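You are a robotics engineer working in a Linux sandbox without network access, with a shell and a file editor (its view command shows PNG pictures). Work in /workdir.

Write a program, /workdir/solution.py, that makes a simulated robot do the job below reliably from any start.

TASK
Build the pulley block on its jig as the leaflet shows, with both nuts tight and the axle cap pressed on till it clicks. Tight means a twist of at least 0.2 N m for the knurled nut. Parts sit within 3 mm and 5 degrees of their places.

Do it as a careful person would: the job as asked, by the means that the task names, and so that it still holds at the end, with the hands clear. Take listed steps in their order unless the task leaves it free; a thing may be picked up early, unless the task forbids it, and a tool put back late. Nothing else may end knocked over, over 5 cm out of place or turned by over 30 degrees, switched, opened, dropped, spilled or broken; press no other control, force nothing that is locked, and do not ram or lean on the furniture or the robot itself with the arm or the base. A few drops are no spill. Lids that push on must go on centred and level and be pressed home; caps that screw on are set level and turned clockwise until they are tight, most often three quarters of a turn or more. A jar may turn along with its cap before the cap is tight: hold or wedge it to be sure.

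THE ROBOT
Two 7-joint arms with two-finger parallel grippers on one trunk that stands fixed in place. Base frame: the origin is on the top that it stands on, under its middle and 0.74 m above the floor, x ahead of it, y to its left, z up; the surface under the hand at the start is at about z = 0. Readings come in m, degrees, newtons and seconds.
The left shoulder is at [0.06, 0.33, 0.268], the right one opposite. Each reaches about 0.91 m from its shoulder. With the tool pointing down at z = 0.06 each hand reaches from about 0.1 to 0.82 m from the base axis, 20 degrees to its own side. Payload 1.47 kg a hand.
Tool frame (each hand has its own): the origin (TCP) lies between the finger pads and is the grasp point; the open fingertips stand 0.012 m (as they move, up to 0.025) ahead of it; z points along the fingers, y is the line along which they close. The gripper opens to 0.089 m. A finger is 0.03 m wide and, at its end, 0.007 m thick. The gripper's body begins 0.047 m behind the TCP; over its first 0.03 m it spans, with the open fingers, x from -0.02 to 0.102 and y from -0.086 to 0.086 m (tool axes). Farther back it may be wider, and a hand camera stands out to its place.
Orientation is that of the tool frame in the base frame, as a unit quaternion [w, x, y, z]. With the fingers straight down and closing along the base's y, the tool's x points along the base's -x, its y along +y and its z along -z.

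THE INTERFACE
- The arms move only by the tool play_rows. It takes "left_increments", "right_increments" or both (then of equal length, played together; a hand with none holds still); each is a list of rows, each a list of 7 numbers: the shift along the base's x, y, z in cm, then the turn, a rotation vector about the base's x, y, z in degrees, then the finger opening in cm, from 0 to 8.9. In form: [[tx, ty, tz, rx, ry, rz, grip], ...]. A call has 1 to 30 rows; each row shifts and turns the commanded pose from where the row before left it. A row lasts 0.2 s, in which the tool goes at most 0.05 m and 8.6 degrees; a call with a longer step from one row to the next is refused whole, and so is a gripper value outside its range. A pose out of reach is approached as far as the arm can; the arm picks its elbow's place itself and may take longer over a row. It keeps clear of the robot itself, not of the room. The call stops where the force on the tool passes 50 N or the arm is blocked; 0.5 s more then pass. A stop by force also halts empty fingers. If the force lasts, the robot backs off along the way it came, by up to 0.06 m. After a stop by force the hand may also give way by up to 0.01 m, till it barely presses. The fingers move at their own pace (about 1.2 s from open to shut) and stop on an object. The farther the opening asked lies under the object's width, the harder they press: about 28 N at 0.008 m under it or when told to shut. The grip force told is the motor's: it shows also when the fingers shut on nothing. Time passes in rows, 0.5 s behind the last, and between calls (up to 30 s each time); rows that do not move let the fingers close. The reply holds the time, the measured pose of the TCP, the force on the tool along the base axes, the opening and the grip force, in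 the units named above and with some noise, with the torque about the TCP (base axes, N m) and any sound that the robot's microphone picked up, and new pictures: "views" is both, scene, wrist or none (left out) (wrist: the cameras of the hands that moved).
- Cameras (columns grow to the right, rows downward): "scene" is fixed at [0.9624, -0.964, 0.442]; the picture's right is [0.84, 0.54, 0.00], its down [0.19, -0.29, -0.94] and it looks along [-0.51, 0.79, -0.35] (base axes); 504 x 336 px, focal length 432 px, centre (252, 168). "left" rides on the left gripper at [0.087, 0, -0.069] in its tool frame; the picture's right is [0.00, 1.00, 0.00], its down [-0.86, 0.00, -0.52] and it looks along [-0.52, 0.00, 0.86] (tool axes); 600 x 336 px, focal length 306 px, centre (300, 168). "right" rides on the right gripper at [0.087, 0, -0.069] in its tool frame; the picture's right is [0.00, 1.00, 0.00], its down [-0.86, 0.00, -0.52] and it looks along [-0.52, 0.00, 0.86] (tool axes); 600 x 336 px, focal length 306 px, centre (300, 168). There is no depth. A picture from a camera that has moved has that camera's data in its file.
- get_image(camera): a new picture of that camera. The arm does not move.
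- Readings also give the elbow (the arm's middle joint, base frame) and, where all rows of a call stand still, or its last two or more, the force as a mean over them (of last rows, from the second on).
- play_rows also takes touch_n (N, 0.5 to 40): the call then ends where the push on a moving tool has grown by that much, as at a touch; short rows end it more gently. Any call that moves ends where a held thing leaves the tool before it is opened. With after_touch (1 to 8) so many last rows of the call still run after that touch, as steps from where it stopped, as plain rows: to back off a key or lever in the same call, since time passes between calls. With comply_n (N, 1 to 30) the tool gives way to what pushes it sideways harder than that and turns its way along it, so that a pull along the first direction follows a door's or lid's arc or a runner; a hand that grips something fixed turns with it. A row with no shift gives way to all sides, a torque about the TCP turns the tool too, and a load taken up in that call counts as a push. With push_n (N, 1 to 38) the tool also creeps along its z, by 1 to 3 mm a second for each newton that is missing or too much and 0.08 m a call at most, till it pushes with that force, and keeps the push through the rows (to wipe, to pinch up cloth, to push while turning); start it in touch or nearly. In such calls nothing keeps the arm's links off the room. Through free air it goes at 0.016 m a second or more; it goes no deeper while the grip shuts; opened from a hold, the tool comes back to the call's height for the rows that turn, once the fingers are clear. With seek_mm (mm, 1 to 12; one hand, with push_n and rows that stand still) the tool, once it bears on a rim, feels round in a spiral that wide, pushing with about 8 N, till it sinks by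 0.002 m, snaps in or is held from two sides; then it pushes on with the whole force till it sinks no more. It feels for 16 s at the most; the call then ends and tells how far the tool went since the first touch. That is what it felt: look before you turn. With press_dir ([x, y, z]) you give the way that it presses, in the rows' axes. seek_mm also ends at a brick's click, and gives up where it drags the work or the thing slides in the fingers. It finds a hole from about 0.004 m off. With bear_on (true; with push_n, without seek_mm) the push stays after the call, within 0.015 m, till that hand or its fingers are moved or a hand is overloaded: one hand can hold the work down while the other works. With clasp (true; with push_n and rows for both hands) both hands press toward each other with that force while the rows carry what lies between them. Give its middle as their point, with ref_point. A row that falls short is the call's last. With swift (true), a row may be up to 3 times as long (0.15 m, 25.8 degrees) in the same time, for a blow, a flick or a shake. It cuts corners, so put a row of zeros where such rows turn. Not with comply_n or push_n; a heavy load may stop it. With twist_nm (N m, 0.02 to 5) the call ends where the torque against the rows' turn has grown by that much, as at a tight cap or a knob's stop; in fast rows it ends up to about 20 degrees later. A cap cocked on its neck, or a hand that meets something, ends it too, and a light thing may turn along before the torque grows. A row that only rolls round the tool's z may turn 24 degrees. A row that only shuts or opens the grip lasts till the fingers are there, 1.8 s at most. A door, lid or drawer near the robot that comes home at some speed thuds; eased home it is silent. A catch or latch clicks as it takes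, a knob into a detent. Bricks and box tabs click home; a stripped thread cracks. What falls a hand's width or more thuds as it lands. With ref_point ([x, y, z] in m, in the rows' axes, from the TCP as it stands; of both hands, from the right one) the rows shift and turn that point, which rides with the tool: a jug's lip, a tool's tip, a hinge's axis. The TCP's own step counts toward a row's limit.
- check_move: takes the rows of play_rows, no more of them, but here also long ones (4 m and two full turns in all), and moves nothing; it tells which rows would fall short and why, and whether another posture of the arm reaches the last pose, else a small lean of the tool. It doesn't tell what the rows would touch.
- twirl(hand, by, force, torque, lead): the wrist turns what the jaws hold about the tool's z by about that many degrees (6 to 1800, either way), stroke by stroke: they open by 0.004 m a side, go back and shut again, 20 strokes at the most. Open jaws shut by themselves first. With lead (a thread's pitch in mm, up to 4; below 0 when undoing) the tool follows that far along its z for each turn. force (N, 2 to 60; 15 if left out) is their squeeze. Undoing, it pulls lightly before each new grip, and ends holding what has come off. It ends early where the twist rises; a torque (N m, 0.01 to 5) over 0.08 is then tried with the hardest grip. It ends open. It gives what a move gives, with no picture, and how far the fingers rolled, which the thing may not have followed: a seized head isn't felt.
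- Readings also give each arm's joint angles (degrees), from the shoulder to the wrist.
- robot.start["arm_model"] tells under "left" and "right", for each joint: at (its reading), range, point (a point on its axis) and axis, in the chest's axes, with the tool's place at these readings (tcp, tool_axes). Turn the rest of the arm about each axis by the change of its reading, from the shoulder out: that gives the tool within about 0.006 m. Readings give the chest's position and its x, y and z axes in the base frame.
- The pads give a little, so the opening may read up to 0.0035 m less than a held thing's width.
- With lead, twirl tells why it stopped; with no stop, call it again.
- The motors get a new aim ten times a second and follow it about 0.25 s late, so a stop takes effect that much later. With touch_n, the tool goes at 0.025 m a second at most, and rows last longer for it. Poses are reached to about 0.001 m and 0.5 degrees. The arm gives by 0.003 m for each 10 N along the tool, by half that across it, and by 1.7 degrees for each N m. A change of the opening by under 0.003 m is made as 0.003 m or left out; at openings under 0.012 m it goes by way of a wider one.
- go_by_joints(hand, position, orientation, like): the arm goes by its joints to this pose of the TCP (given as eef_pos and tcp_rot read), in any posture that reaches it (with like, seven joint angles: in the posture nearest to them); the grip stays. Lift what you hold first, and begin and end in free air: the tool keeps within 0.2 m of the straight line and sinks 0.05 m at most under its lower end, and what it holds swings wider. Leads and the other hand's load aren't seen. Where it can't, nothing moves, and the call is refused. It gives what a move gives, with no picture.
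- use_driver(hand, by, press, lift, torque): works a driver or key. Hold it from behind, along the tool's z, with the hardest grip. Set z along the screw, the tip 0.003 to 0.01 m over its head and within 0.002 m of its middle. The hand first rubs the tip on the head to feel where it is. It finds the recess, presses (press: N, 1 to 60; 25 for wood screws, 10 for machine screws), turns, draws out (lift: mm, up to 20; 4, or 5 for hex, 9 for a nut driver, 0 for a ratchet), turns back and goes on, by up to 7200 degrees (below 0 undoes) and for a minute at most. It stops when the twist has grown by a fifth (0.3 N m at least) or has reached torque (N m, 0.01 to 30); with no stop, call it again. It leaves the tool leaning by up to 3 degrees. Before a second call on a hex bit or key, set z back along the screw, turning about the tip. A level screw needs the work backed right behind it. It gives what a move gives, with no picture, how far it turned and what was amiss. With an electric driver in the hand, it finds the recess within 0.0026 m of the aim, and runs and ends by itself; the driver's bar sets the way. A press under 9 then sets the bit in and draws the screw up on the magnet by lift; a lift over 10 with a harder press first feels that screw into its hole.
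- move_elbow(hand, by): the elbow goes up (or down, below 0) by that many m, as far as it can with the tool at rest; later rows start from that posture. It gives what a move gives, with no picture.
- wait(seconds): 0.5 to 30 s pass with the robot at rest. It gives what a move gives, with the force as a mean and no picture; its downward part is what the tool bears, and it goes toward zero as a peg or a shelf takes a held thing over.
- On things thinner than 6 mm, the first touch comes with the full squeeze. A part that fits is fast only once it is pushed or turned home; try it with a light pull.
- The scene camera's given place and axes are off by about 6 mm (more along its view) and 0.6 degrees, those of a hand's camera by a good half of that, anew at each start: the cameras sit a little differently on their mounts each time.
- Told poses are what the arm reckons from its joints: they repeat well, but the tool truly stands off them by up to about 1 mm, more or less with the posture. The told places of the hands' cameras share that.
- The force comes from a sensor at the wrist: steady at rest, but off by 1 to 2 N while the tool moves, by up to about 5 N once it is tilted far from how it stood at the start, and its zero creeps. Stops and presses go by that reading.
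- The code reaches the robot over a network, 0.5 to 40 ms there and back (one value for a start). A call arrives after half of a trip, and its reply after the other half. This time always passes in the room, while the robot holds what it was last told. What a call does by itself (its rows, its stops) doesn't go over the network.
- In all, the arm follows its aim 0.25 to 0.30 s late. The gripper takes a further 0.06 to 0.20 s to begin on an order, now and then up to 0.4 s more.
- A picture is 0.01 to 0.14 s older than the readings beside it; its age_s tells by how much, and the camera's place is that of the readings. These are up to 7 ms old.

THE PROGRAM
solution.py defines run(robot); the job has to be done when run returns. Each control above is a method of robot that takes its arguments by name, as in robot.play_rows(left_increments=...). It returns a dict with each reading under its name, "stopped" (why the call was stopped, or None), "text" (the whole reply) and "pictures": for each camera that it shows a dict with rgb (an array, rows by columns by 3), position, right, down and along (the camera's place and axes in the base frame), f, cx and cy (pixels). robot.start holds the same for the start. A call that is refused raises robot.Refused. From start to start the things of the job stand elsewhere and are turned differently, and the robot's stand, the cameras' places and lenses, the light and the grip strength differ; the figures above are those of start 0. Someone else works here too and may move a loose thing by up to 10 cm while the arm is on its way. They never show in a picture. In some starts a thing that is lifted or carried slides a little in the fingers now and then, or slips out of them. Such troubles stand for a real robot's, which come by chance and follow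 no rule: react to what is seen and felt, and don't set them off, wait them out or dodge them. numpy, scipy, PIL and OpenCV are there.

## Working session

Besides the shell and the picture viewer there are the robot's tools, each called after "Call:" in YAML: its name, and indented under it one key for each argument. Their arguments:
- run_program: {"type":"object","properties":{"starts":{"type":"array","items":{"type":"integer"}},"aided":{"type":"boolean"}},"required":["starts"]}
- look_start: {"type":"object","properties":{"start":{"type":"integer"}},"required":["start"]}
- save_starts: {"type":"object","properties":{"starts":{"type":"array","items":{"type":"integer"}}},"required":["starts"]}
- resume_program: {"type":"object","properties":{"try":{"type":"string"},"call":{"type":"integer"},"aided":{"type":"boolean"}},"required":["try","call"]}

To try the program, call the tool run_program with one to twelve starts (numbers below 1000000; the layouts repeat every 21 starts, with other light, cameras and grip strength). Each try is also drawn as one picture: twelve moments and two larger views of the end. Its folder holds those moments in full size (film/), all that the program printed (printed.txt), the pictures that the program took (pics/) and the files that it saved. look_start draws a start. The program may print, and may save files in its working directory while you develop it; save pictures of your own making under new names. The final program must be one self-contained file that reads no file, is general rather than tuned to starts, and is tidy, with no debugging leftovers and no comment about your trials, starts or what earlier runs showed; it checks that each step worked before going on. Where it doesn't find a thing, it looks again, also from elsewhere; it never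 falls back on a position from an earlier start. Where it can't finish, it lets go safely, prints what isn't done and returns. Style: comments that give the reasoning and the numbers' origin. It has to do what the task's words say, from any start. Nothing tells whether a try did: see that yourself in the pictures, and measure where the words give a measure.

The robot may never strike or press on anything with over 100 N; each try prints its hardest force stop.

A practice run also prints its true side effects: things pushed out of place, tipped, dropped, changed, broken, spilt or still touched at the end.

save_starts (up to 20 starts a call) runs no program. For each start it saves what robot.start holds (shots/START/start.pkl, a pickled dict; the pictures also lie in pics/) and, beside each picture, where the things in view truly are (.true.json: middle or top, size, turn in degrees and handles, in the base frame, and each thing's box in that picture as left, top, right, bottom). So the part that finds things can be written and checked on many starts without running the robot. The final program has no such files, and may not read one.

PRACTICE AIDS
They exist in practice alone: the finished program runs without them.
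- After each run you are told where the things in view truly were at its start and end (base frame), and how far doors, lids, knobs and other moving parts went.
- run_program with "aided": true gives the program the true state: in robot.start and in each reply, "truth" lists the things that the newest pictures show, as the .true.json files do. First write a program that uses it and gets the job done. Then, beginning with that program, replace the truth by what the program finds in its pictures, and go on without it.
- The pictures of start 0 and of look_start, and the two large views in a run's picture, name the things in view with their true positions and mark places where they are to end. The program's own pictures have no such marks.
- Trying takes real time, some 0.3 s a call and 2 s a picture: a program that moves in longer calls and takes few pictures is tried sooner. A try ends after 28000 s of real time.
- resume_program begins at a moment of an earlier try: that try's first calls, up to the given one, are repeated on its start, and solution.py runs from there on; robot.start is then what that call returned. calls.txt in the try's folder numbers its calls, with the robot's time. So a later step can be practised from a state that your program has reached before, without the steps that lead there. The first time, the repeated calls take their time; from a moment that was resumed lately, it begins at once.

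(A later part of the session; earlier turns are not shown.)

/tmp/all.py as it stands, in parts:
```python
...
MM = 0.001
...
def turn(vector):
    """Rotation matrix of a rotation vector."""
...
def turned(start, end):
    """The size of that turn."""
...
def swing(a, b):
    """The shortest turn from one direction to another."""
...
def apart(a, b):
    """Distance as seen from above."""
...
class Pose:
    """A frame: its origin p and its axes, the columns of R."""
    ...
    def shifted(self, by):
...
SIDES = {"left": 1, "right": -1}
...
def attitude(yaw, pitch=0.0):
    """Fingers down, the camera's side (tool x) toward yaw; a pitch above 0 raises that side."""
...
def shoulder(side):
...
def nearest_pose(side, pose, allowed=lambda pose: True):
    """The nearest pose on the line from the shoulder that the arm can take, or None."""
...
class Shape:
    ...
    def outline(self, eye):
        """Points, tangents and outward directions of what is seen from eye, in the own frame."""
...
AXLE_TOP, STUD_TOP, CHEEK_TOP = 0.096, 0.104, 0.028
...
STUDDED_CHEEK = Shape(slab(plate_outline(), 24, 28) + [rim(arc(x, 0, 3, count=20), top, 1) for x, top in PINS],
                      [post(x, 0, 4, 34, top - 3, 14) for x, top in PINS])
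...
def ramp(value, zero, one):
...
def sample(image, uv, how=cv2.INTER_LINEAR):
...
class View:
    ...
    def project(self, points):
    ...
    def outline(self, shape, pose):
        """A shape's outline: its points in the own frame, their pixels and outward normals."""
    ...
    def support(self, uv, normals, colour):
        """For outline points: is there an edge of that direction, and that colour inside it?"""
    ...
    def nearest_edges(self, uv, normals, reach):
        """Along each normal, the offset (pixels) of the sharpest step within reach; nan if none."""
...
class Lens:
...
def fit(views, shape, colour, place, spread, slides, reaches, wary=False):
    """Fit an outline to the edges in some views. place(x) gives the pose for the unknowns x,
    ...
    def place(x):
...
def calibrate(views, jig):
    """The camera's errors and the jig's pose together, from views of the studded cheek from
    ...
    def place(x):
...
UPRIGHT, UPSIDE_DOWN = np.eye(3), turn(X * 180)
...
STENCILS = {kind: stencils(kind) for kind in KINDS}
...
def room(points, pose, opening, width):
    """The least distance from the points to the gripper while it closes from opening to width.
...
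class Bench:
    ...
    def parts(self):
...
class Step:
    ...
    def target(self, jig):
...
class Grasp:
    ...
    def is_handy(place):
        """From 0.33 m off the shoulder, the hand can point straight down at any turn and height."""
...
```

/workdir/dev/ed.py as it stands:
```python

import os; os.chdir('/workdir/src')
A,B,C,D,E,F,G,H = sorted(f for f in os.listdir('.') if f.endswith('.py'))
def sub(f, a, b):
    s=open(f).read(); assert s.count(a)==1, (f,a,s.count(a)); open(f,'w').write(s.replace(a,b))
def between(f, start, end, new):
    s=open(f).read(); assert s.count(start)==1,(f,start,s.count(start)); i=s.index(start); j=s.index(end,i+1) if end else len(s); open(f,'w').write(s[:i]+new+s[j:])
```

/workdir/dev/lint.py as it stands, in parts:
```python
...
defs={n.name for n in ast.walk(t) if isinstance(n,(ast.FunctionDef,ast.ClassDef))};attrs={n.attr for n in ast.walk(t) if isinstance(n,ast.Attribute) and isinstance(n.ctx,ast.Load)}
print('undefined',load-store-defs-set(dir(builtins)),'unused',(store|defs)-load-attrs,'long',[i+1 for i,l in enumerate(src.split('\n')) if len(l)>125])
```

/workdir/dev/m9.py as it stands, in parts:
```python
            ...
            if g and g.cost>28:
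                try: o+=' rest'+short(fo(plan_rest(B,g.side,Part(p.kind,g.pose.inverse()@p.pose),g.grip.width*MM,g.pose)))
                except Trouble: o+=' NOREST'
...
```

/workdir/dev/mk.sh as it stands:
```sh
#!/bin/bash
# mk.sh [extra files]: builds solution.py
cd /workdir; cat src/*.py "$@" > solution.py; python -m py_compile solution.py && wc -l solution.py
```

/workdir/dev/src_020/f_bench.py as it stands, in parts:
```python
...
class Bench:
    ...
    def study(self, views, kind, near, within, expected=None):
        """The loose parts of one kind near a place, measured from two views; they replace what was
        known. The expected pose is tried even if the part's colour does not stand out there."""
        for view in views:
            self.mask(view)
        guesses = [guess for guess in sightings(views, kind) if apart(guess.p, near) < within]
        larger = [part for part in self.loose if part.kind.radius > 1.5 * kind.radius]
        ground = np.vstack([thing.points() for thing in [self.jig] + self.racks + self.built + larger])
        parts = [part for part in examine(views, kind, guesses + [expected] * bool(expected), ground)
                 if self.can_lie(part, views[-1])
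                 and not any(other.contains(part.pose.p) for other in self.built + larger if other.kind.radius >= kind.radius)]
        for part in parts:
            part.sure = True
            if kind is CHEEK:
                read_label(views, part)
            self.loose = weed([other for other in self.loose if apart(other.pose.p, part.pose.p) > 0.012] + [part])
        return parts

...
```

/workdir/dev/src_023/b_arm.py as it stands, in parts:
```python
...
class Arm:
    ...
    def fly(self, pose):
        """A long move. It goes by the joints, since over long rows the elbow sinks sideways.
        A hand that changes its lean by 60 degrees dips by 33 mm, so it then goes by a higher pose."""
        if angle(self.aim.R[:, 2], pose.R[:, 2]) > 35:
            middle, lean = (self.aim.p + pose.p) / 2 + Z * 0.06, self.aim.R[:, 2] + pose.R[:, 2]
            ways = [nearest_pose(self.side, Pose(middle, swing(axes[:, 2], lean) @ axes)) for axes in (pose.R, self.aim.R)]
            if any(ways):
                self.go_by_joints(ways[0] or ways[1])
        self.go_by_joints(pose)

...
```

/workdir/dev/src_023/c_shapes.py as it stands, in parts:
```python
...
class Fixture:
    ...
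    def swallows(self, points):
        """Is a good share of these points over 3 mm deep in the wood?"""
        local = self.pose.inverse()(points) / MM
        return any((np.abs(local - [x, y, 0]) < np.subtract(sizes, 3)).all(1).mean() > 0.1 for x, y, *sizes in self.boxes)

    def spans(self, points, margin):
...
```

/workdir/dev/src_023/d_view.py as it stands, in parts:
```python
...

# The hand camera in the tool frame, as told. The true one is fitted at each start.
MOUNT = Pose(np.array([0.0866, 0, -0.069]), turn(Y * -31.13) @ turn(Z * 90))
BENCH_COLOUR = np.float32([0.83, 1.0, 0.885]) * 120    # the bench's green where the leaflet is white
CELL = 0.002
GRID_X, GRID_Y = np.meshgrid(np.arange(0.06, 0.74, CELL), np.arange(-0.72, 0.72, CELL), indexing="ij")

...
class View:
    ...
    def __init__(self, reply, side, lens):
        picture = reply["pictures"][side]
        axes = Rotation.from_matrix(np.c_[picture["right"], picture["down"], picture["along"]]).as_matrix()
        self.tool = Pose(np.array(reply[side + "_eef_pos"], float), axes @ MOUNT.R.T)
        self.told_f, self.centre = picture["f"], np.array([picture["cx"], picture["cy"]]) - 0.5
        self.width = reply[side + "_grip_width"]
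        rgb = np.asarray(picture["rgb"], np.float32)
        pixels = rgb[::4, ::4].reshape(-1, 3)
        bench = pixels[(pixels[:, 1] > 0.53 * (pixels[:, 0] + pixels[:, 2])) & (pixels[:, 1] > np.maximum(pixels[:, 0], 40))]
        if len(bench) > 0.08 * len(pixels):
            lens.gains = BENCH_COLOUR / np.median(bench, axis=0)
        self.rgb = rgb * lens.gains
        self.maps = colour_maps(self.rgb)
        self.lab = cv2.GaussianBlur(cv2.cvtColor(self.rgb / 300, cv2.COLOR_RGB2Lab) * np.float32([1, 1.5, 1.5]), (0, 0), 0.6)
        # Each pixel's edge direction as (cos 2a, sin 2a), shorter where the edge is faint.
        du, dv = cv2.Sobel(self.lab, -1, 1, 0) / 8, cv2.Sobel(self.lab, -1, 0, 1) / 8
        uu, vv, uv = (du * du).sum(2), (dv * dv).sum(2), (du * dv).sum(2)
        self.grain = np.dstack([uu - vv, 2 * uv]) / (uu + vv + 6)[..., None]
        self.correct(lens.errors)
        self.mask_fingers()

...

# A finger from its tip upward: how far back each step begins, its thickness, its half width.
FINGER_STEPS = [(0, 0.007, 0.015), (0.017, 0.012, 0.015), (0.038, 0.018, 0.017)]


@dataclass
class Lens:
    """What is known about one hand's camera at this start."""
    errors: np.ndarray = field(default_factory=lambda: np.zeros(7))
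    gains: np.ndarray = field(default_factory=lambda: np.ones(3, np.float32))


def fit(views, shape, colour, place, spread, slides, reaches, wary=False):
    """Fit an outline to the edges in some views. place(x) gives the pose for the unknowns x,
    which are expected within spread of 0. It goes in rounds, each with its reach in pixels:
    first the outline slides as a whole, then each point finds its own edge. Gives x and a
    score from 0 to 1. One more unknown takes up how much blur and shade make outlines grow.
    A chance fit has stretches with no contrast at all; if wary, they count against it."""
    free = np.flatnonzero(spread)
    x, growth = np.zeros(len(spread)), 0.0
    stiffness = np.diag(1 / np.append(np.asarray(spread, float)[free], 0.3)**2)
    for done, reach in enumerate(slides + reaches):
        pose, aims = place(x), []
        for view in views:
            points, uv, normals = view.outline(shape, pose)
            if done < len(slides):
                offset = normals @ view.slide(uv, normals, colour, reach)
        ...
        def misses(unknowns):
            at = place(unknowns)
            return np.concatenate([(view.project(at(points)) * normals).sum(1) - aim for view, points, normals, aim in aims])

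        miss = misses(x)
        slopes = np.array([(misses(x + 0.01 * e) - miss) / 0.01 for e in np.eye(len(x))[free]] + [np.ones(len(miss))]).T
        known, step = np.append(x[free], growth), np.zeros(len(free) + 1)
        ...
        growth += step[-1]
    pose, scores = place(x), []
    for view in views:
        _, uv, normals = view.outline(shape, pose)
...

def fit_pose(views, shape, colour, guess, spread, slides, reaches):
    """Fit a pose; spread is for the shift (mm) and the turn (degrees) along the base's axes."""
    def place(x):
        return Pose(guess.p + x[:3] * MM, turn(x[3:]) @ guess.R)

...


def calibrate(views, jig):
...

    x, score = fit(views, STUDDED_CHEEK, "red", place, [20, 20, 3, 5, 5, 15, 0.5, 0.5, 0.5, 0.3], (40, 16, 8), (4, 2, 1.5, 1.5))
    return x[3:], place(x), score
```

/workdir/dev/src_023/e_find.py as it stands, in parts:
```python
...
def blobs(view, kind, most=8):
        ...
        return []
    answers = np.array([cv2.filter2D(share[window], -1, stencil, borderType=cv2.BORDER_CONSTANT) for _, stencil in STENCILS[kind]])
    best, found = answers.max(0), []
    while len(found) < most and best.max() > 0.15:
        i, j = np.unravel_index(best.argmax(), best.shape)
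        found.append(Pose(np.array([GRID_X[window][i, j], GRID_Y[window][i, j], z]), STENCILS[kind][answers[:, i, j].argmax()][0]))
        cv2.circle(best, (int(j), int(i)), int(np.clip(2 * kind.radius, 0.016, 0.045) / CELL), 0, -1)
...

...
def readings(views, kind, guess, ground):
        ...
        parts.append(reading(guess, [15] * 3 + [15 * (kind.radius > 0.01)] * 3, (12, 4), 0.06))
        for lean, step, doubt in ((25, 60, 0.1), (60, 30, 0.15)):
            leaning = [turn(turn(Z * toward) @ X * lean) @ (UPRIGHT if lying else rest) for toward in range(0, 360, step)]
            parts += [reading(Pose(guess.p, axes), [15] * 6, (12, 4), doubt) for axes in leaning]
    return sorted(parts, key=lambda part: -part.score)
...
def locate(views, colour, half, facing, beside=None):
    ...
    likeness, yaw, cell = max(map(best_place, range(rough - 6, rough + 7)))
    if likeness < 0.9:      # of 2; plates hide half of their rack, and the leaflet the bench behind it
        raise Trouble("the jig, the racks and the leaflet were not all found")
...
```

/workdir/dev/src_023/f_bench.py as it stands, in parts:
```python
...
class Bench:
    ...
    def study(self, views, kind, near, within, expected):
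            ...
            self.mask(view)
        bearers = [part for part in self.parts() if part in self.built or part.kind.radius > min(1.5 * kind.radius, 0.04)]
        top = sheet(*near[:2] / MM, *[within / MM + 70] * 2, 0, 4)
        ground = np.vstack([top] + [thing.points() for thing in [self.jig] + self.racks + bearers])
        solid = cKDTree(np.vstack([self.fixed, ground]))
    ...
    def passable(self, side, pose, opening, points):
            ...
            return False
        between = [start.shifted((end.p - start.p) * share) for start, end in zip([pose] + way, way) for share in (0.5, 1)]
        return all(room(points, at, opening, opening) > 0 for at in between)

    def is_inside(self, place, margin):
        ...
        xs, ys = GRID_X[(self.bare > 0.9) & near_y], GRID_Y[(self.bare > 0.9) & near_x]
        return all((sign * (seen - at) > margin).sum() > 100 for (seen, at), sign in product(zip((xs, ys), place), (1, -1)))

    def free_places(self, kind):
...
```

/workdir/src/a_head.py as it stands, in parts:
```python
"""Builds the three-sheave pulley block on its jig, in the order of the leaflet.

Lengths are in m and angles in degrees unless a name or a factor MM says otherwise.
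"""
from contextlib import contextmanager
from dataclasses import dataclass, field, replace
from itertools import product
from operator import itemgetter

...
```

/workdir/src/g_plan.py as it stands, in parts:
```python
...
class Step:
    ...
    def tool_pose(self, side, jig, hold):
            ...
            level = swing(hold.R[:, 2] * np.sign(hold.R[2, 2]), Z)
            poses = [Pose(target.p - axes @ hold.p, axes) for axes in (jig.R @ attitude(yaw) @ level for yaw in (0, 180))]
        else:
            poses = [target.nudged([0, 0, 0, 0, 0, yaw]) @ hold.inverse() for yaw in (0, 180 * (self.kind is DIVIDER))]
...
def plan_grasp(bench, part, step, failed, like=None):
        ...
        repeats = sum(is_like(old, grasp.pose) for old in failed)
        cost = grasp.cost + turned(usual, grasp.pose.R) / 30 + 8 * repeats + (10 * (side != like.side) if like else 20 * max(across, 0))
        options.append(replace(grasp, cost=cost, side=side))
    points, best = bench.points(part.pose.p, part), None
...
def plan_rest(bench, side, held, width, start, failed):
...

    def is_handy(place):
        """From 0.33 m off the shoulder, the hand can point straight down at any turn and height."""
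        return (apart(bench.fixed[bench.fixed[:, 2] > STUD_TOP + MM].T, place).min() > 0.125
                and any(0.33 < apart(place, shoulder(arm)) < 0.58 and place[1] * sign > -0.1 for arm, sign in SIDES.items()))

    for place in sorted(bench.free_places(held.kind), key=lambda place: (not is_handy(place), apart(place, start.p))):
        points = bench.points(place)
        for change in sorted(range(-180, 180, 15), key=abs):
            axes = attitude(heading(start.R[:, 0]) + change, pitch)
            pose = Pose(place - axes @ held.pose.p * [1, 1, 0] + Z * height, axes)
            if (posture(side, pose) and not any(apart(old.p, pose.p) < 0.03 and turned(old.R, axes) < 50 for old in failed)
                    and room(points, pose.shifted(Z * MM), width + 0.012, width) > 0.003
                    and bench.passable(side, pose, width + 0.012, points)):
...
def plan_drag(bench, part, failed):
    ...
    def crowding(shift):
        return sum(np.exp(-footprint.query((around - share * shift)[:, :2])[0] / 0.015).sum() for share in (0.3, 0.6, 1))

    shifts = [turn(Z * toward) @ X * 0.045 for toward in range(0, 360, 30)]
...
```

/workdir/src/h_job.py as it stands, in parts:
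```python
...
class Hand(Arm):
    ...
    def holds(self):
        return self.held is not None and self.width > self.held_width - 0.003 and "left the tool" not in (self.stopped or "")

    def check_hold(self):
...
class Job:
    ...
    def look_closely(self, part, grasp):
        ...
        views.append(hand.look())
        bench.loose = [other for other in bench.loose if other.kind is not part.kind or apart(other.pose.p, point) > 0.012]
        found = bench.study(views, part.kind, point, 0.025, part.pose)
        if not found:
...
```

```bash
cd /workdir/dev; cat > e6.py <<'EOF'
from ed import *
sub(A, '''in the order of the leaflet.

Lengths''', '''in the order of the leaflet.

The hand cameras survey the bench and are calibrated on the jig. Each part is then measured from
two views, picked up, looked at between the fingers and threaded onto its pin by feel. A step is
done when the part is felt or seen at its height, a nut has reached its twist, or the cap has
clicked. A part that has slipped out or has been moved is searched for and picked up again.

Lengths''')
sub(B, '''            ways = [nearest_pose(self.side, Pose(middle, swing(axes[:, 2], lean) @ axes)) for axes in (pose.R, self.aim.R)]
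''', '''            ways = [nearest_pose(self.side, Pose(middle, swing(end.R[:, 2], lean) @ end.R)) for end in (pose, self.aim)]
''')
sub(C, '''        return any((np.abs(local - [x, y, 0]) < np.subtract(sizes, 3)).all(1).mean() > 0.1 for x, y, *sizes in self.boxes)
''', '''        deep = ((np.abs(local - [x, y, 0]) < np.subtract(sizes, 3)).all(1) for x, y, *sizes in self.boxes)
        return any(inside.mean() > 0.1 for inside in deep)
''')
sub(D, 'The true one is fitted at each start.', 'Its errors are fitted by calibrate().')
sub(D, '"""What is known about one hand\'s camera at this start."""', '"""What is known about one hand\'s camera: the errors of its mount, and its colour balance."""')
sub(D, '''        bench = pixels[(pixels[:, 1] > 0.53 * (pixels[:, 0] + pixels[:, 2])) & (pixels[:, 1] > np.maximum(pixels[:, 0], 40))]
''', '''        red, green, blue = pixels.T
        bench = pixels[(green > 0.53 * (red + blue)) & (green > np.maximum(red, 40))]
''')
sub(D, '''        self.lab = cv2.GaussianBlur(cv2.cvtColor(self.rgb / 300, cv2.COLOR_RGB2Lab) * np.float32([1, 1.5, 1.5]), (0, 0), 0.6)
''', '''        # A step in colour counts for more than one in brightness, which may be a shadow's.
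        lab = cv2.cvtColor(self.rgb / 300, cv2.COLOR_RGB2Lab) * np.float32([1, 1.5, 1.5])
        self.lab = cv2.GaussianBlur(lab, (0, 0), 0.6)
''')
sub(D, '''            return np.concatenate([(view.project(at(points)) * normals).sum(1) - aim for view, points, normals, aim in aims])
''', '''            return np.concatenate([(view.project(at(points)) * normals).sum(1) - aim
                                   for view, points, normals, aim in aims])
''')
between(D, '    pose, scores = place(x), []\n', '\n\ndef fit_pose', '''    pose, growth = place(x), np.clip(growth, -0.5, 0.5)
    return x, float(np.mean([view.score(shape, pose, colour, growth, wary) for view in views]))
''')
sub(D, '''
    A chance fit has stretches with no contrast at all; if wary, they count against it."""''', '"""')
sub(D, '''

# A finger from its tip upward: how far back each step begins, its thickness, its half width.
FINGER_STEPS = [(0, 0.007, 0.015), (0.017, 0.012, 0.015), (0.038, 0.018, 0.017)]
''', '''
    def score(self, shape, pose, colour, growth, wary):
        """The share of an outline that lies on edges, with the right colour inside. A chance fit
        has stretches with no contrast at all; if wary, they count against it."""
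        _, uv, normals = self.outline(shape, pose)
        near = np.nan_to_num(np.exp(-0.5 * ((self.nearest_edges(uv, normals, 2) - growth) / 0.8)**2))
        edge, inside = self.support(uv, normals, colour)
        contrast = np.linalg.norm(sample(self.lab, uv + 1.5 * normals) - sample(self.lab, uv - 1.5 * normals), axis=1)
        clear = sample(self.clear, uv)
        count = max(clear.sum(), 0.5 * len(uv))
        fitting = max((edge.clip(0) * near - 0.5 * wary * clear * ramp(contrast, 7, 3)).sum(), 0)
        return fitting / count * ramp(inside.sum() / count, -0.1, 0.5)
''')
sub(D, 'CELL = 0.002\n', '''# A finger from its tip upward: how far back each step begins, its thickness, its half width.
FINGER_STEPS = [(0, 0.007, 0.015), (0.017, 0.012, 0.015), (0.038, 0.018, 0.017)]
# A grid over the bench, as far as the arms reach; a cell is two or three pixels wide.
CELL = 0.002
''')
sub(D, '''    x, score = fit(views, STUDDED_CHEEK, "red", place, [20, 20, 3, 5, 5, 15, 0.5, 0.5, 0.5, 0.3], (40, 16, 8), (4, 2, 1.5, 1.5))
''', '''    # The jig's x, y and turn; then the errors that the robot's data sheet gives for the mount and the lens.
    spread = [20, 20, 3] + [5, 5, 15, 0.5, 0.5, 0.5, 0.3]
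    x, score = fit(views, STUDDED_CHEEK, "red", place, spread, (40, 16, 8), (4, 2, 1.5, 1.5))
''')
sub(D, "then the errors that the robot's data sheet gives for the mount and the lens.", "then the camera's errors, with room to spare over those stated for it.")
sub(E, '''    answers = np.array([cv2.filter2D(share[window], -1, stencil, borderType=cv2.BORDER_CONSTANT) for _, stencil in STENCILS[kind]])
''', '''    turns, filters = zip(*STENCILS[kind])
    answers = np.array([cv2.filter2D(share[window], -1, one, borderType=cv2.BORDER_CONSTANT) for one in filters])
''')
sub(E, 'STENCILS[kind][answers[:, i, j].argmax()][0]))', 'turns[answers[:, i, j].argmax()]))')
sub(E, '''        for lean, step, doubt in ((25, 60, 0.1), (60, 30, 0.15)):
            leaning = [turn(turn(Z * toward) @ X * lean) @ (UPRIGHT if lying else rest) for toward in range(0, 360, step)]
''', '''        level = UPRIGHT if lying else rest
        for lean, step, doubt in ((25, 60, 0.1), (60, 30, 0.15)):
            leaning = [turn(turn(Z * toward) @ X * lean) @ level for toward in range(0, 360, step)]
''')
sub(E, 'if likeness < 0.9: ', 'if likeness < 0.7: ')
sub(F, '''        bearers = [part for part in self.parts() if part in self.built or part.kind.radius > min(1.5 * kind.radius, 0.04)]
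''', '''        larger = [part for part in self.loose if part.clear and part.kind.radius > min(1.5 * kind.radius, 0.04)]
''')
sub(F, '+ self.racks + bearers])', '+ self.racks + self.built + larger])')
sub(F, '''        between = [start.shifted((end.p - start.p) * share) for start, end in zip([pose] + way, way) for share in (0.5, 1)]
        return all(room(points, at, opening, opening) > 0 for at in between)
''', '''        halfway = [start.shifted((end.p - start.p) / 2) for start, end in zip([pose] + way, way)]
        return all(room(points, at, opening, opening) > 0 for at in halfway + way)
''')
sub(F, '''        return all((sign * (seen - at) > margin).sum() > 100 for (seen, at), sign in product(zip((xs, ys), place), (1, -1)))
''', '''        beyond = (xs - place[0], place[0] - xs, ys - place[1], place[1] - ys)
        return all((distances > margin).sum() > 100 for distances in beyond)
''')
sub(G, '''            poses = [Pose(target.p - axes @ hold.p, axes) for axes in (jig.R @ attitude(yaw) @ level for yaw in (0, 180))]
''', '''            attitudes = [jig.R @ attitude(yaw) @ level for yaw in (0, 180)]
            poses = [Pose(target.p - axes @ hold.p, axes) for axes in attitudes]
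''')
sub(G, '''        cost = grasp.cost + turned(usual, grasp.pose.R) / 30 + 8 * repeats + (10 * (side != like.side) if like else 20 * max(across, 0))
''', '''        other_arm = 10 * (side != like.side) if like else 20 * max(across, 0)
        cost = grasp.cost + turned(usual, grasp.pose.R) / 30 + 8 * repeats + other_arm
''')
between(G, '    def is_handy(place):', '    for place in sorted(bench.free_places', '''    def is_handy(place):
        """From 0.33 m off the shoulder, and with room for its camera, the hand can point down at any turn."""
        arms = [arm for arm, sign in SIDES.items() if place[1] * sign > -0.1]
        return (any(0.33 < apart(place, shoulder(arm)) < 0.58 for arm in arms)
                and apart(bench.fixed[bench.fixed[:, 2] > STUD_TOP + MM].T, place).min() > 0.125)

    def has_failed(pose):
        return any(apart(old.p, pose.p) < 0.03 and turned(old.R, pose.R) < 50 for old in failed)

''')
sub(G, '''not any(apart(old.p, pose.p) < 0.03 and turned(old.R, axes) < 50 for old in failed)
''', '''not has_failed(pose)
''')
sub(G, '''        return sum(np.exp(-footprint.query((around - share * shift)[:, :2])[0] / 0.015).sum() for share in (0.3, 0.6, 1))
''', '''        gaps = [footprint.query((around - share * shift)[:, :2])[0] for share in (0.3, 0.6, 1)]
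        return np.exp(-np.array(gaps) / 0.015).sum()    # a finger needs about 15 mm
''')
sub(H, '''        return self.held is not None and self.width > self.held_width - 0.003 and "left the tool" not in (self.stopped or "")
''', '''        gone = self.width < self.held_width - 0.003 or "left the tool" in (self.stopped or "")
        return self.held is not None and not gone
''')
sub(H, '''        bench.loose = [other for other in bench.loose if other.kind is not part.kind or apart(other.pose.p, point) > 0.012]
''', '''        bench.loose = [old for old in bench.loose if old.kind is not part.kind or apart(old.pose.p, point) > 0.012]
''')
EOF
python e6.py; cd /workdir/dev; sed -i 's/len(l)>125/len(l)>120/' lint.py; ./mk.sh; python lint.py; sed -i 's/g.grip.width\*MM,g.pose)/g.grip.width*MM,g.pose,[])/; s/(runs(.021\*.)+runs(.020\*.))\[int(sys.argv\[1\])::2\]/runs("021*")[8:]/' m9.py; python m9.py; python m6.py | grep -v '^    (' | cut -c1-80; python m8.py | head -3
```

```text
1837 solution.py
undefined set() unused {'run', '__call__', '__matmul__', '_', '__str__'} long []
54 6  washer(385 -92 15)s0.76:42 rest(372 -74 36 y-0 t180)
56 7  divider(534 -119 19 y88)s0.93:68 rest(600 -260 21 y88 t180) spacer(261 400 8)s0.47:32 rest(364 481 30 y14 t168) washer(378 56 15)s0.77:42 rest(372 75 36 y-180 t180)
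61 7  spacer(232 222 8)s0.44:36 rest(398 244 29 y29 t156)
62 8  rope eye(221 -261 8 y-112)s0.51:None drag[-0.023 -0.039  0.   ] washer(380 -69 15)s0.72:43 rest(392 -85 36 y0 t180)
1 rope eye T(499 -69 55 t179) -97.0 blobs [['(486 -108 8 y-90)'], ['(472 -86 8 y
    [rope eye(499 -70 55 y-97)s0.40]
3 rope eye T(407 -327 13 t169) -103.0 blobs [['(402 -332 8 y-105)'], ['(402 -328
    []
4 rope eye T(285 -185 8 t1) 98.0 blobs [['(284 -184 8 y105)'], ['(286 -182 8 y10
    [rope eye(285 -185 8 y98)s0.46]
10 divider T(480 -49 65 t0) 90.0 blobs [['(468 -60 19 y105)', '(462 -104 19 y60)
    [divider(479 -49 64 y89)s0.56]
11 divider T(480 0 65 t0) 90.0 blobs [['(466 -48 19 y75)'], ['(454 12 19 y105)',
    [divider(479 0 64 y89)s0.60]
12 divider T(479 42 105 t0) 105.0 blobs [['(416 -46 19 y105)', '(468 -30 19 y120
    []
i bush 36 new [25 26 26 27 27 27] old [24 26 26 27 27 28] diff [1.2 0.9 0.1]
i sheave 36 new [41 43 44 44 44 45] old [42 43 43 44 44 45] diff [0.1 0.1 0.1]
i spacer 48 new [ 0  0 21 23 25 26] old [ 0  0 22 23 25 26] diff [0.1 0.1 0.1]
```

Call:
run_program:
  starts: [212,214,216,218,219,220,223,225,226,213,215,229]

```text
start 212: the program ran to its end; ended at 1150 s after 527 calls; force stops 0; side effects: none; picture: runs/024_start212/film.png
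truly, at the start (base frame, m): bronze bush middle [0.431, 0.382, 0.008], turned 68.0 degrees; iron sheave middle [0.563, 0.4, 0.007], turned -64.0 degrees; steel spacer middle [0.357, 0.019, 0.008], turned -19.0 degrees; steel spacer middle [0.601, 0.091, 0.008], turned 111.0 degrees; divider plate middle [0.534, -0.22, 0.02], turned 88.0 degrees; bronze bush middle [0.35, 0.146, 0.008], turned -163.0 degrees; iron sheave middle [0.461, 0.305, 0.007], turned -34.0 degrees; load hook middle [0.403, -0.383, 0.008], turned 7.0 degrees; rope eye middle [0.289, -0.368, 0.008], turned -173.0 degrees; divider plate middle [0.442, -0.233, 0.02], turned 93.0 degrees; bronze bush middle [0.628, 0.202, 0.008], turned -103.0 degrees; iron sheave middle [0.298, 0.508, 0.007], turned -50.0 degrees; steel spacer middle [0.311, 0.304, 0.008], turned -40.0 degrees; steel spacer middle [0.486, 0.367, 0.008], turned -12.0 degrees; outer cheek middle [0.356, -0.22, 0.02], turned 90.0 degrees; flat washer middle [0.38, -0.084, 0.016], turned 93.0 degrees
truly, at the end (base frame, m): iron sheave middle [0.48, 0.05, 0.054], turned -168.0 degrees; divider plate middle [0.48, 0.05, 0.046], turned 89.0 degrees; load hook middle [0.481, 0.141, 0.055], turned 90.0 degrees; rope eye middle [0.48, -0.015, 0.055], turned 90.0 degrees; divider plate middle [0.48, 0.05, 0.064], turned 90.0 degrees; outer cheek middle [0.48, 0.05, 0.084], turned 90.0 degrees; knurled nut middle [0.48, 0.002, 0.095], turned 34.0 degrees; knurled nut middle [0.481, 0.098, 0.095], turned -133.0 degrees; axle cap middle [0.48, 0.05, 0.094], turned -22.0 degrees
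The pulley block is built.

start 214: the program ran to its end; ended at 1168 s after 509 calls; force stops 0; side effects: none; picture: runs/024_start214/film.png
truly, at the start (base frame, m): bronze bush middle [0.516, 0.41, 0.008], turned 19.0 degrees; iron sheave middle [0.351, 0.314, 0.007], turned -9.0 degrees; steel spacer middle [0.51, 0.346, 0.008], turned 60.0 degrees; steel spacer middle [0.41, 0.084, 0.008], turned -156.0 degrees; divider plate middle [0.55, -0.202, 0.02], turned 89.0 degrees; bronze bush middle [0.331, -0.029, 0.008], turned -90.0 degrees; iron sheave middle [0.36, 0.412, 0.007], turned -121.0 degrees; load hook middle [0.477, -0.412, 0.008], turned 134.0 degrees; rope eye middle [0.299, -0.427, 0.008], turned -169.0 degrees; divider plate middle [0.445, -0.22, 0.02], turned 91.0 degrees; bronze bush middle [0.42, 0.521, 0.008], turned 152.0 degrees; iron sheave middle [0.583, 0.316, 0.007], turned 26.0 degrees; steel spacer middle [0.632, 0.041, 0.008], turned -71.0 degrees; steel spacer middle [0.453, 0.377, 0.008], turned -73.0 degrees; outer cheek middle [0.356, -0.22, 0.02], turned 90.0 degrees; flat washer middle [0.387, -0.083, 0.016], turned 86.0 degrees
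truly, at the end (base frame, m): iron sheave middle [0.48, 0.05, 0.035], turned -100.0 degrees; divider plate middle [0.481, 0.05, 0.046], turned 90.0 degrees; iron sheave middle [0.48, 0.05, 0.054], turned 134.0 degrees; load hook middle [0.48, 0.141, 0.055], turned 90.0 degrees; rope eye middle [0.48, -0.016, 0.055], turned 91.0 degrees; divider plate middle [0.481, 0.05, 0.064], turned 90.0 degrees; iron sheave middle [0.48, 0.049, 0.073], turned -64.0 degrees; outer cheek middle [0.48, 0.05, 0.084], turned 89.0 degrees; knurled nut middle [0.481, 0.098, 0.095], turned 164.0 degrees; knurled nut middle [0.48, 0.002, 0.095], turned 162.0 degrees; axle cap middle [0.48, 0.05, 0.094], turned 98.0 degrees
The pulley block is built.

start 216: the program ran to its end; ended at 1165 s after 540 calls; force stops 0; side effects: none; picture: runs/024_start216/film.png
truly, at the start (base frame, m): bronze bush middle [0.47, 0.357, 0.008], turned 147.0 degrees; iron sheave middle [0.327, 0.199, 0.007], turned -71.0 degrees; steel spacer middle [0.599, 0.214, 0.008], turned -142.0 degrees; steel spacer middle [0.549, 0.426, 0.008], turned -21.0 degrees; divider plate middle [0.534, -0.27, 0.02], turned 88.0 degrees; bronze bush middle [0.614, 0.268, 0.008], turned -97.0 degrees; iron sheave middle [0.281, 0.355, 0.007], turned -76.0 degrees; load hook middle [0.518, -0.493, 0.008], turned -5.0 degrees; rope eye middle [0.366, -0.403, 0.008], turned 160.0 degrees; divider plate middle [0.444, -0.256, 0.02], turned 95.0 degrees; bronze bush middle [0.391, 0.182, 0.008], turned -5.0 degrees; iron sheave middle [0.381, 0.315, 0.007], turned 3.0 degrees; steel spacer middle [0.554, 0.082, 0.008], turned 116.0 degrees; steel spacer middle [0.472, 0.295, 0.008], turned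 147.0 degrees; outer cheek middle [0.356, -0.27, 0.02], turned 90.0 degrees; flat washer middle [0.392, -0.134, 0.016], turned 91.0 degrees
truly, at the end (base frame, m): iron sheave middle [0.48, -0.001, 0.073], turned -131.0 degrees; divider plate middle [0.48, 0.0, 0.046], turned 90.0 degrees; iron sheave middle [0.48, 0.0, 0.054], turned -165.0 degrees; load hook middle [0.48, 0.091, 0.055], turned 90.0 degrees; rope eye middle [0.48, -0.065, 0.055], turned 90.0 degrees; divider plate middle [0.48, 0.001, 0.064], turned 90.0 degrees; iron sheave middle [0.48, 0.001, 0.035], turned -87.0 degrees; outer cheek middle [0.48, 0.001, 0.084], turned 90.0 degrees; knurled nut middle [0.48, -0.048, 0.095], turned -120.0 degrees; knurled nut middle [0.48, 0.048, 0.095], turned 57.0 degrees; axle cap middle [0.48, 0.0, 0.094], turned 43.0 degrees
spacer on the right stud at 28 mm: the jaws have not closed on the spacer
The pulley block is built.

start 218: the program ran to its end; ended at 1217 s after 551 calls; force stops 0; side effects: none; picture: runs/024_start218/film.png
truly, at the start (base frame, m): bronze bush middle [0.56, -0.003, 0.008], turned -43.0 degrees; iron sheave middle [0.422, 0.522, 0.007], turned 56.0 degrees; steel spacer middle [0.636, 0.228, 0.008], turned -16.0 degrees; steel spacer middle [0.436, 0.439, 0.008], turned -38.0 degrees; divider plate middle [0.534, -0.22, 0.02], turned 88.0 degrees; bronze bush middle [0.286, 0.217, 0.008], turned -144.0 degrees; iron sheave middle [0.228, 0.373, 0.007], turned -23.0 degrees; load hook middle [0.517, -0.433, 0.008], turned -145.0 degrees; rope eye middle [0.381, -0.389, 0.008], turned 107.0 degrees; divider plate middle [0.445, -0.22, 0.02], turned 91.0 degrees; bronze bush middle [0.431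, 0.258, 0.008], turned 14.0 degrees; iron sheave middle [0.513, 0.459, 0.007], turned -132.0 degrees; steel spacer middle [0.591, 0.081, 0.008], turned -117.0 degrees; steel spacer middle [0.35, 0.297, 0.008], turned 39.0 degrees; outer cheek middle [0.356, -0.22, 0.02], turned 90.0 degrees; flat washer middle [0.376, -0.084, 0.016], turned 86.0 degrees
truly, at the end (base frame, m): iron sheave middle [0.481, 0.049, 0.035], turned -65.0 degrees; divider plate middle [0.48, 0.05, 0.064], turned 90.0 degrees; iron sheave middle [0.48, 0.05, 0.054], turned -166.0 degrees; load hook middle [0.48, 0.141, 0.055], turned 90.0 degrees; rope eye middle [0.48, -0.015, 0.055], turned 90.0 degrees; divider plate middle [0.48, 0.05, 0.046], turned 90.0 degrees; iron sheave middle [0.481, 0.05, 0.073], turned 123.0 degrees; outer cheek middle [0.481, 0.05, 0.084], turned 90.0 degrees; knurled nut middle [0.48, 0.098, 0.095], turned -34.0 degrees; knurled nut middle [0.48, 0.002, 0.095], turned 18.0 degrees; axle cap middle [0.48, 0.05, 0.094], turned -143.0 degrees
sheave on the axle at 28 mm: the jaws have not closed on the sheave
The pulley block is built.

start 219: the program ran to its end; ended at 1270 s after 592 calls; force stops 0; side effects: none; picture: runs/024_start219/film.png
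truly, at the start (base frame, m): bronze bush middle [0.531, 0.442, 0.008], turned -64.0 degrees; iron sheave middle [0.4, 0.17, 0.007], turned 23.0 degrees; steel spacer middle [0.501, 0.256, 0.008], turned 80.0 degrees; steel spacer middle [0.568, 0.084, 0.008], turned -85.0 degrees; divider plate middle [0.534, -0.32, 0.02], turned 88.0 degrees; bronze bush middle [0.618, 0.195, 0.008], turned -134.0 degrees; iron sheave middle [0.249, 0.311, 0.007], turned -105.0 degrees; load hook middle [0.45, -0.586, 0.008], turned 64.0 degrees; rope eye middle [0.331, -0.086, 0.008], turned 88.0 degrees; divider plate middle [0.445, -0.32, 0.02], turned 91.0 degrees; iron sheave middle [0.571, 0.375, 0.007], turned -8.0 degrees; steel spacer middle [0.586, 0.233, 0.008], turned 102.0 degrees; outer cheek middle [0.356, -0.32, 0.02], turned 90.0 degrees; flat washer middle [0.385, -0.186, 0.016], turned 91.0 degrees; flat washer middle [0.388, -0.143, 0.006], turned 98.0 degrees; knurled nut middle [0.632, -0.149, 0.007], turned -107.0 degrees
truly, at the end (base frame, m): divider plate middle [0.48, -0.052, 0.046], turned 90.0 degrees; load hook middle [0.481, 0.04, 0.055], turned 90.0 degrees; rope eye middle [0.479, -0.116, 0.055], turned 90.0 degrees; divider plate middle [0.48, -0.052, 0.064], turned 90.0 degrees; outer cheek middle [0.481, -0.051, 0.084], turned 90.0 degrees; knurled nut middle [0.48, -0.003, 0.095], turned -58.0 degrees; knurled nut middle [0.48, -0.099, 0.095], turned -65.0 degrees; axle cap middle [0.48, -0.051, 0.094], turned -28.0 degrees
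The pulley block is built.

start 220: the program ran to its end; ended at 1271 s after 576 calls; force stops 0; side effects: none; picture: runs/024_start220/film.png
truly, at the start (base frame, m): bronze bush middle [0.447, 0.164, 0.008], turned -91.0 degrees; iron sheave middle [0.455, 0.446, 0.007], turned 42.0 degrees; steel spacer middle [0.355, 0.076, 0.008], turned -115.0 degrees; steel spacer middle [0.571, -0.017, 0.008], turned 179.0 degrees; divider plate middle [0.534, -0.32, 0.02], turned 88.0 degrees; bronze bush middle [0.328, 0.317, 0.008], turned -124.0 degrees; iron sheave middle [0.459, 0.326, 0.007], turned 125.0 degrees; load hook middle [0.502, -0.457, 0.008], turned -30.0 degrees; rope eye middle [0.26, -0.503, 0.008], turned -164.0 degrees; divider plate middle [0.445, -0.32, 0.02], turned 91.0 degrees; bronze bush middle [0.593, 0.244, 0.008], turned 122.0 degrees; iron sheave middle [0.211, 0.328, 0.007], turned -123.0 degrees; steel spacer middle [0.593, 0.041, 0.008], turned -134.0 degrees; steel spacer middle [0.33, 0.02, 0.008], turned -42.0 degrees; outer cheek middle [0.356, -0.32, 0.02], turned 90.0 degrees; flat washer middle [0.383, -0.185, 0.016], turned 90.0 degrees
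truly, at the end (base frame, m): iron sheave middle [0.48, -0.051, 0.073], turned -69.0 degrees; divider plate middle [0.48, -0.05, 0.046], turned 90.0 degrees; iron sheave middle [0.48, -0.05, 0.054], turned 35.0 degrees; load hook middle [0.48, 0.041, 0.055], turned 91.0 degrees; rope eye middle [0.48, -0.115, 0.055], turned 89.0 degrees; divider plate middle [0.48, -0.051, 0.064], turned 90.0 degrees; iron sheave middle [0.481, -0.049, 0.035], turned 162.0 degrees; outer cheek middle [0.48, -0.051, 0.084], turned 89.0 degrees; knurled nut middle [0.48, -0.098, 0.095], turned -84.0 degrees; knurled nut middle [0.48, -0.002, 0.095], turned 87.0 degrees; axle cap middle [0.48, -0.05, 0.094], turned 112.0 degrees
nut on the right stud at 88 mm: the jaws have not closed on the nut
nut on the left stud at 88 mm: the nut has not come tight
The pulley block is built.

start 223: the program ran to its end; ended at 1178 s after 545 calls; force stops 0; side effects: none; picture: runs/024_start223/film.png
truly, at the start (base frame, m): bronze bush middle [0.303, 0.002, 0.008], turned -37.0 degrees; iron sheave middle [0.576, 0.5, 0.007], turned 63.0 degrees; steel spacer middle [0.29, 0.097, 0.008], turned -102.0 degrees; steel spacer middle [0.368, 0.157, 0.008], turned -138.0 degrees; divider plate middle [0.534, -0.27, 0.02], turned 88.0 degrees; bronze bush middle [0.305, 0.16, 0.008], turned -87.0 degrees; iron sheave middle [0.388, 0.235, 0.007], turned -87.0 degrees; load hook middle [0.513, -0.486, 0.008], turned -126.0 degrees; rope eye middle [0.354, -0.414, 0.008], turned -140.0 degrees; divider plate middle [0.454, -0.257, 0.02], turned 89.0 degrees; bronze bush middle [0.442, 0.445, 0.008], turned 114.0 degrees; iron sheave middle [0.515, 0.236, 0.007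], turned -81.0 degrees; steel spacer middle [0.398, 0.121, 0.008], turned 32.0 degrees; steel spacer middle [0.485, 0.408, 0.008], turned 74.0 degrees; outer cheek middle [0.362, -0.285, 0.02], turned 89.0 degrees; flat washer middle [0.39, -0.137, 0.016], turned 87.0 degrees
truly, at the end (base frame, m): iron sheave middle [0.48, -0.001, 0.073], turned -43.0 degrees; divider plate middle [0.48, -0.001, 0.046], turned 90.0 degrees; iron sheave middle [0.48, -0.001, 0.035], turned -163.0 degrees; load hook middle [0.48, 0.09, 0.055], turned 90.0 degrees; rope eye middle [0.48, -0.066, 0.055], turned 89.0 degrees; divider plate middle [0.48, -0.001, 0.064], turned 90.0 degrees; iron sheave middle [0.479, -0.002, 0.054], turned -156.0 degrees; outer cheek middle [0.481, -0.001, 0.084], turned 90.0 degrees; knurled nut middle [0.48, 0.047, 0.095], turned -88.0 degrees; knurled nut middle [0.48, -0.049, 0.095], turned -14.0 degrees; axle cap middle [0.48, -0.001, 0.094], turned 40.0 degrees
divider on the axle at 63 mm: stopped in row 2 (right hand): the held thing left the tool; the commanded pose is now the measured one
The pulley block is built.

start 225: the program ran to its end; ended at 1145 s after 535 calls; force stops 0; side effects: none; picture: runs/024_start225/film.png
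truly, at the start (base frame, m): bronze bush middle [0.355, 0.054, 0.008], turned 97.0 degrees; iron sheave middle [0.51, 0.334, 0.007], turned 115.0 degrees; steel spacer middle [0.434, 0.428, 0.008], turned -55.0 degrees; steel spacer middle [0.571, 0.0, 0.008], turned -91.0 degrees; divider plate middle [0.534, -0.22, 0.02], turned 88.0 degrees; bronze bush middle [0.605, 0.078, 0.008], turned -152.0 degrees; iron sheave middle [0.519, 0.463, 0.007], turned -162.0 degrees; load hook middle [0.507, -0.394, 0.008], turned -123.0 degrees; rope eye middle [0.622, -0.17, 0.008], turned -14.0 degrees; divider plate middle [0.435, -0.204, 0.02], turned 88.0 degrees; bronze bush middle [0.381, 0.452, 0.008], turned 85.0 degrees; iron sheave middle [0.268, 0.336, 0.007], turned -20.0 degrees; steel spacer middle [0.558, 0.069, 0.008], turned 159.0 degrees; steel spacer middle [0.631, 0.211, 0.008], turned -149.0 degrees; outer cheek middle [0.356, -0.236, 0.02], turned 91.0 degrees; flat washer middle [0.383, -0.085, 0.016], turned 90.0 degrees
truly, at the end (base frame, m): iron sheave middle [0.48, 0.051, 0.054], turned 19.0 degrees; divider plate middle [0.48, 0.05, 0.064], turned 90.0 degrees; iron sheave middle [0.48, 0.05, 0.073], turned 98.0 degrees; load hook middle [0.48, 0.141, 0.055], turned 90.0 degrees; rope eye middle [0.48, -0.015, 0.055], turned 91.0 degrees; divider plate middle [0.48, 0.05, 0.046], turned 90.0 degrees; iron sheave middle [0.48, 0.051, 0.035], turned -109.0 degrees; outer cheek middle [0.48, 0.05, 0.084], turned 90.0 degrees; knurled nut middle [0.48, 0.002, 0.095], turned 4.0 degrees; knurled nut middle [0.48, 0.098, 0.095], turned -151.0 degrees; axle cap middle [0.48, 0.05, 0.094], turned 118.0 degrees
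The pulley block is built.

start 226: the program ran to its end; ended at 1331 s after 604 calls; force stops 0; side effects: none; picture: runs/024_start226/film.png
truly, at the start (base frame, m): bronze bush middle [0.544, 0.081, 0.008], turned -158.0 degrees; iron sheave middle [0.312, 0.261, 0.007], turned -161.0 degrees; steel spacer middle [0.615, 0.063, 0.008], turned 49.0 degrees; steel spacer middle [0.331, 0.118, 0.008], turned -9.0 degrees; divider plate middle [0.522, -0.236, 0.02], turned 89.0 degrees; bronze bush middle [0.38, 0.218, 0.008], turned 78.0 degrees; iron sheave middle [0.442, 0.466, 0.007], turned -159.0 degrees; load hook middle [0.563, -0.418, 0.008], turned 72.0 degrees; rope eye middle [0.398, -0.346, 0.008], turned 35.0 degrees; divider plate middle [0.445, -0.22, 0.02], turned 91.0 degrees; bronze bush middle [0.577, 0.259, 0.008], turned -128.0 degrees; iron sheave middle [0.462, 0.388, 0.007], turned 91.0 degrees; steel spacer middle [0.388, 0.367, 0.008], turned 166.0 degrees; steel spacer middle [0.633, 0.222, 0.008], turned -38.0 degrees; outer cheek middle [0.356, -0.22, 0.02], turned 90.0 degrees; flat washer middle [0.383, -0.085, 0.016], turned 90.0 degrees
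truly, at the end (base frame, m): iron sheave middle [0.48, 0.05, 0.035], turned 124.0 degrees; steel spacer middle [0.481, 0.098, 0.074], turned -12.0 degrees; divider plate middle [0.48, 0.05, 0.046], turned 90.0 degrees; iron sheave middle [0.481, 0.05, 0.073], turned 97.0 degrees; load hook middle [0.48, 0.141, 0.055], turned 90.0 degrees; rope eye middle [0.48, -0.015, 0.055], turned 91.0 degrees; divider plate middle [0.48, 0.05, 0.064], turned 90.0 degrees; iron sheave middle [0.48, 0.05, 0.054], turned -15.0 degrees; outer cheek middle [0.48, 0.05, 0.084], turned 90.0 degrees; knurled nut middle [0.48, 0.098, 0.095], turned -94.0 degrees; knurled nut middle [0.48, 0.002, 0.095], turned -35.0 degrees; axle cap middle [0.48, 0.05, 0.094], turned -26.0 degrees
sheave on the axle at 47 mm: stopped in row 2 (left hand): the held thing left the tool; the commanded pose is now the measured one
The pulley block is built.

start 213: the program ran to its end; ended at 1336 s after 635 calls; force stops 0; side effects: none; picture: runs/024_start213/film.png
truly, at the start (base frame, m): bronze bush middle [0.627, 0.206, 0.008], turned 95.0 degrees; iron sheave middle [0.612, 0.421, 0.007], turned -52.0 degrees; steel spacer middle [0.399, 0.108, 0.008], turned 88.0 degrees; steel spacer middle [0.313, 0.092, 0.008], turned -78.0 degrees; divider plate middle [0.528, -0.208, 0.02], turned 87.0 degrees; bronze bush middle [0.567, 0.064, 0.008], turned -87.0 degrees; iron sheave middle [0.439, 0.384, 0.007], turned 68.0 degrees; load hook middle [0.529, -0.368, 0.008], turned -23.0 degrees; rope eye middle [0.303, -0.418, 0.008], turned -63.0 degrees; divider plate middle [0.445, -0.22, 0.02], turned 91.0 degrees; bronze bush middle [0.349, 0.179, 0.008], turned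 111.0 degrees; iron sheave middle [0.474, 0.474, 0.007], turned 128.0 degrees; steel spacer middle [0.6, 0.349, 0.008], turned -112.0 degrees; steel spacer middle [0.471, 0.292, 0.008], turned -158.0 degrees; outer cheek middle [0.356, -0.22, 0.02], turned 90.0 degrees; flat washer middle [0.377, -0.085, 0.016], turned 86.0 degrees
truly, at the end (base frame, m): divider plate middle [0.481, 0.049, 0.046], turned 90.0 degrees; load hook middle [0.48, 0.14, 0.055], turned 90.0 degrees; rope eye middle [0.48, -0.016, 0.055], turned 89.0 degrees; divider plate middle [0.481, 0.05, 0.064], turned 90.0 degrees; outer cheek middle [0.481, 0.049, 0.084], turned 90.0 degrees; knurled nut middle [0.48, 0.001, 0.095], turned 54.0 degrees; knurled nut middle [0.48, 0.097, 0.095], turned -38.0 degrees; axle cap middle [0.48, 0.049, 0.094], turned -28.0 degrees
spacer on the right stud at 28 mm: stopped in row 3 (left hand): the held thing left the tool; the commanded pose is now the measured one
spacer on the right stud at 28 mm: stopped (left hand): the held thing left the tool; the commanded pose is now the measured one
rope eye on the right stud at 47 mm: stopped in row 2 (right hand): the held thing left the tool; the commanded pose is now the measured one
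The pulley block is built.

start 215: the program ran to its end; ended at 1582 s after 770 calls; force stops 0; side effects: none; picture: runs/024_start215/film.png
truly, at the start (base frame, m): bronze bush middle [0.486, 0.457, 0.008], turned 0.0 degrees; iron sheave middle [0.603, 0.131, 0.007], turned -100.0 degrees; steel spacer middle [0.407, 0.163, 0.008], turned -27.0 degrees; steel spacer middle [0.547, 0.457, 0.008], turned 27.0 degrees; divider plate middle [0.534, -0.22, 0.02], turned 88.0 degrees; iron sheave middle [0.358, 0.366, 0.007], turned -9.0 degrees; load hook middle [0.598, -0.039, 0.008], turned 121.0 degrees; rope eye middle [0.268, -0.343, 0.008], turned -119.0 degrees; divider plate middle [0.454, -0.234, 0.02], turned 94.0 degrees; bronze bush middle [0.355, 0.296, 0.008], turned 126.0 degrees; iron sheave middle [0.225, 0.318, 0.007], turned -41.0 degrees; steel spacer middle [0.326, 0.12, 0.008], turned -9.0 degrees; steel spacer middle [0.365, 0.435, 0.008], turned 74.0 degrees; outer cheek middle [0.356, -0.22, 0.02], turned 90.0 degrees; flat washer middle [0.382, -0.068, 0.006], turned 92.0 degrees; flat washer middle [0.391, -0.024, 0.016], turned 89.0 degrees
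truly, at the end (base frame, m): iron sheave middle [0.481, 0.05, 0.073], turned -175.0 degrees; divider plate middle [0.481, 0.05, 0.064], turned 90.0 degrees; iron sheave middle [0.48, 0.05, 0.035], turned -99.0 degrees; load hook middle [0.48, 0.141, 0.055], turned 90.0 degrees; rope eye middle [0.48, -0.015, 0.055], turned 90.0 degrees; divider plate middle [0.48, 0.051, 0.046], turned 90.0 degrees; iron sheave middle [0.48, 0.05, 0.054], turned -165.0 degrees; outer cheek middle [0.481, 0.05, 0.084], turned 90.0 degrees; knurled nut middle [0.48, 0.002, 0.095], turned 15.0 degrees; knurled nut middle [0.48, 0.098, 0.095], turned 140.0 degrees; axle cap middle [0.48, 0.05, 0.094], turned -112.0 degrees
sheave on the axle at 28 mm: stopped in row 1 (left hand): the held thing left the tool; the commanded pose is now the measured one
washer on the left stud at 86 mm: stopped in row 2 (right hand): the held thing left the tool; the commanded pose is now the measured one
washer on the left stud at 86 mm: stopped in row 2 (right hand): the held thing left the tool; the commanded pose is now the measured one
washer on the left stud at 86 mm: stopped in row 2 (right hand): the held thing left the tool; the commanded pose is now the measured one
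washer on the left stud at 86 mm: it found no way there; nothing moved
while getting clear: it found no way there; nothing moved
nut on the left stud at 88 mm: the jaws have not closed on the nut
The pulley block is built.

start 229: the program ran to its end; ended at 1311 s after 601 calls; force stops 0; side effects: none; picture: runs/024_start229/film.png
truly, at the start (base frame, m): bronze bush middle [0.574, 0.327, 0.008], turned 0.0 degrees; iron sheave middle [0.607, -0.03, 0.007], turned -71.0 degrees; steel spacer middle [0.401, 0.298, 0.008], turned 26.0 degrees; divider plate middle [0.541, -0.237, 0.02], turned 86.0 degrees; bronze bush middle [0.565, 0.142, 0.008], turned 85.0 degrees; iron sheave middle [0.481, 0.353, 0.007], turned 52.0 degrees; load hook middle [0.465, -0.388, 0.008], turned -80.0 degrees; rope eye middle [0.224, -0.298, 0.008], turned 0.0 degrees; divider plate middle [0.455, -0.205, 0.02], turned 92.0 degrees; iron sheave middle [0.519, 0.479, 0.007], turned 33.0 degrees; steel spacer middle [0.632, 0.084, 0.008], turned 54.0 degrees; steel spacer middle [0.323, 0.097, 0.008], turned 175.0 degrees; outer cheek middle [0.356, -0.22, 0.02], turned 90.0 degrees; flat washer middle [0.383, -0.085, 0.016], turned 90.0 degrees; flat washer middle [0.389, -0.044, 0.006], turned 86.0 degrees; knurled nut middle [0.613, 0.235, 0.007], turned -106.0 degrees
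truly, at the end (base frame, m): iron sheave middle [0.481, 0.05, 0.054], turned -13.0 degrees; divider plate middle [0.48, 0.05, 0.046], turned 90.0 degrees; iron sheave middle [0.481, 0.05, 0.035], turned -39.0 degrees; load hook middle [0.48, 0.141, 0.055], turned 90.0 degrees; rope eye middle [0.48, -0.015, 0.055], turned 89.0 degrees; divider plate middle [0.481, 0.05, 0.064], turned 90.0 degrees; iron sheave middle [0.481, 0.05, 0.073], turned -74.0 degrees; outer cheek middle [0.481, 0.051, 0.084], turned 90.0 degrees; knurled nut middle [0.48, 0.098, 0.095], turned 136.0 degrees; knurled nut middle [0.48, 0.002, 0.095], turned 131.0 degrees; axle cap middle [0.48, 0.05, 0.094], turned 158.0 degrees
The pulley block is built.
```

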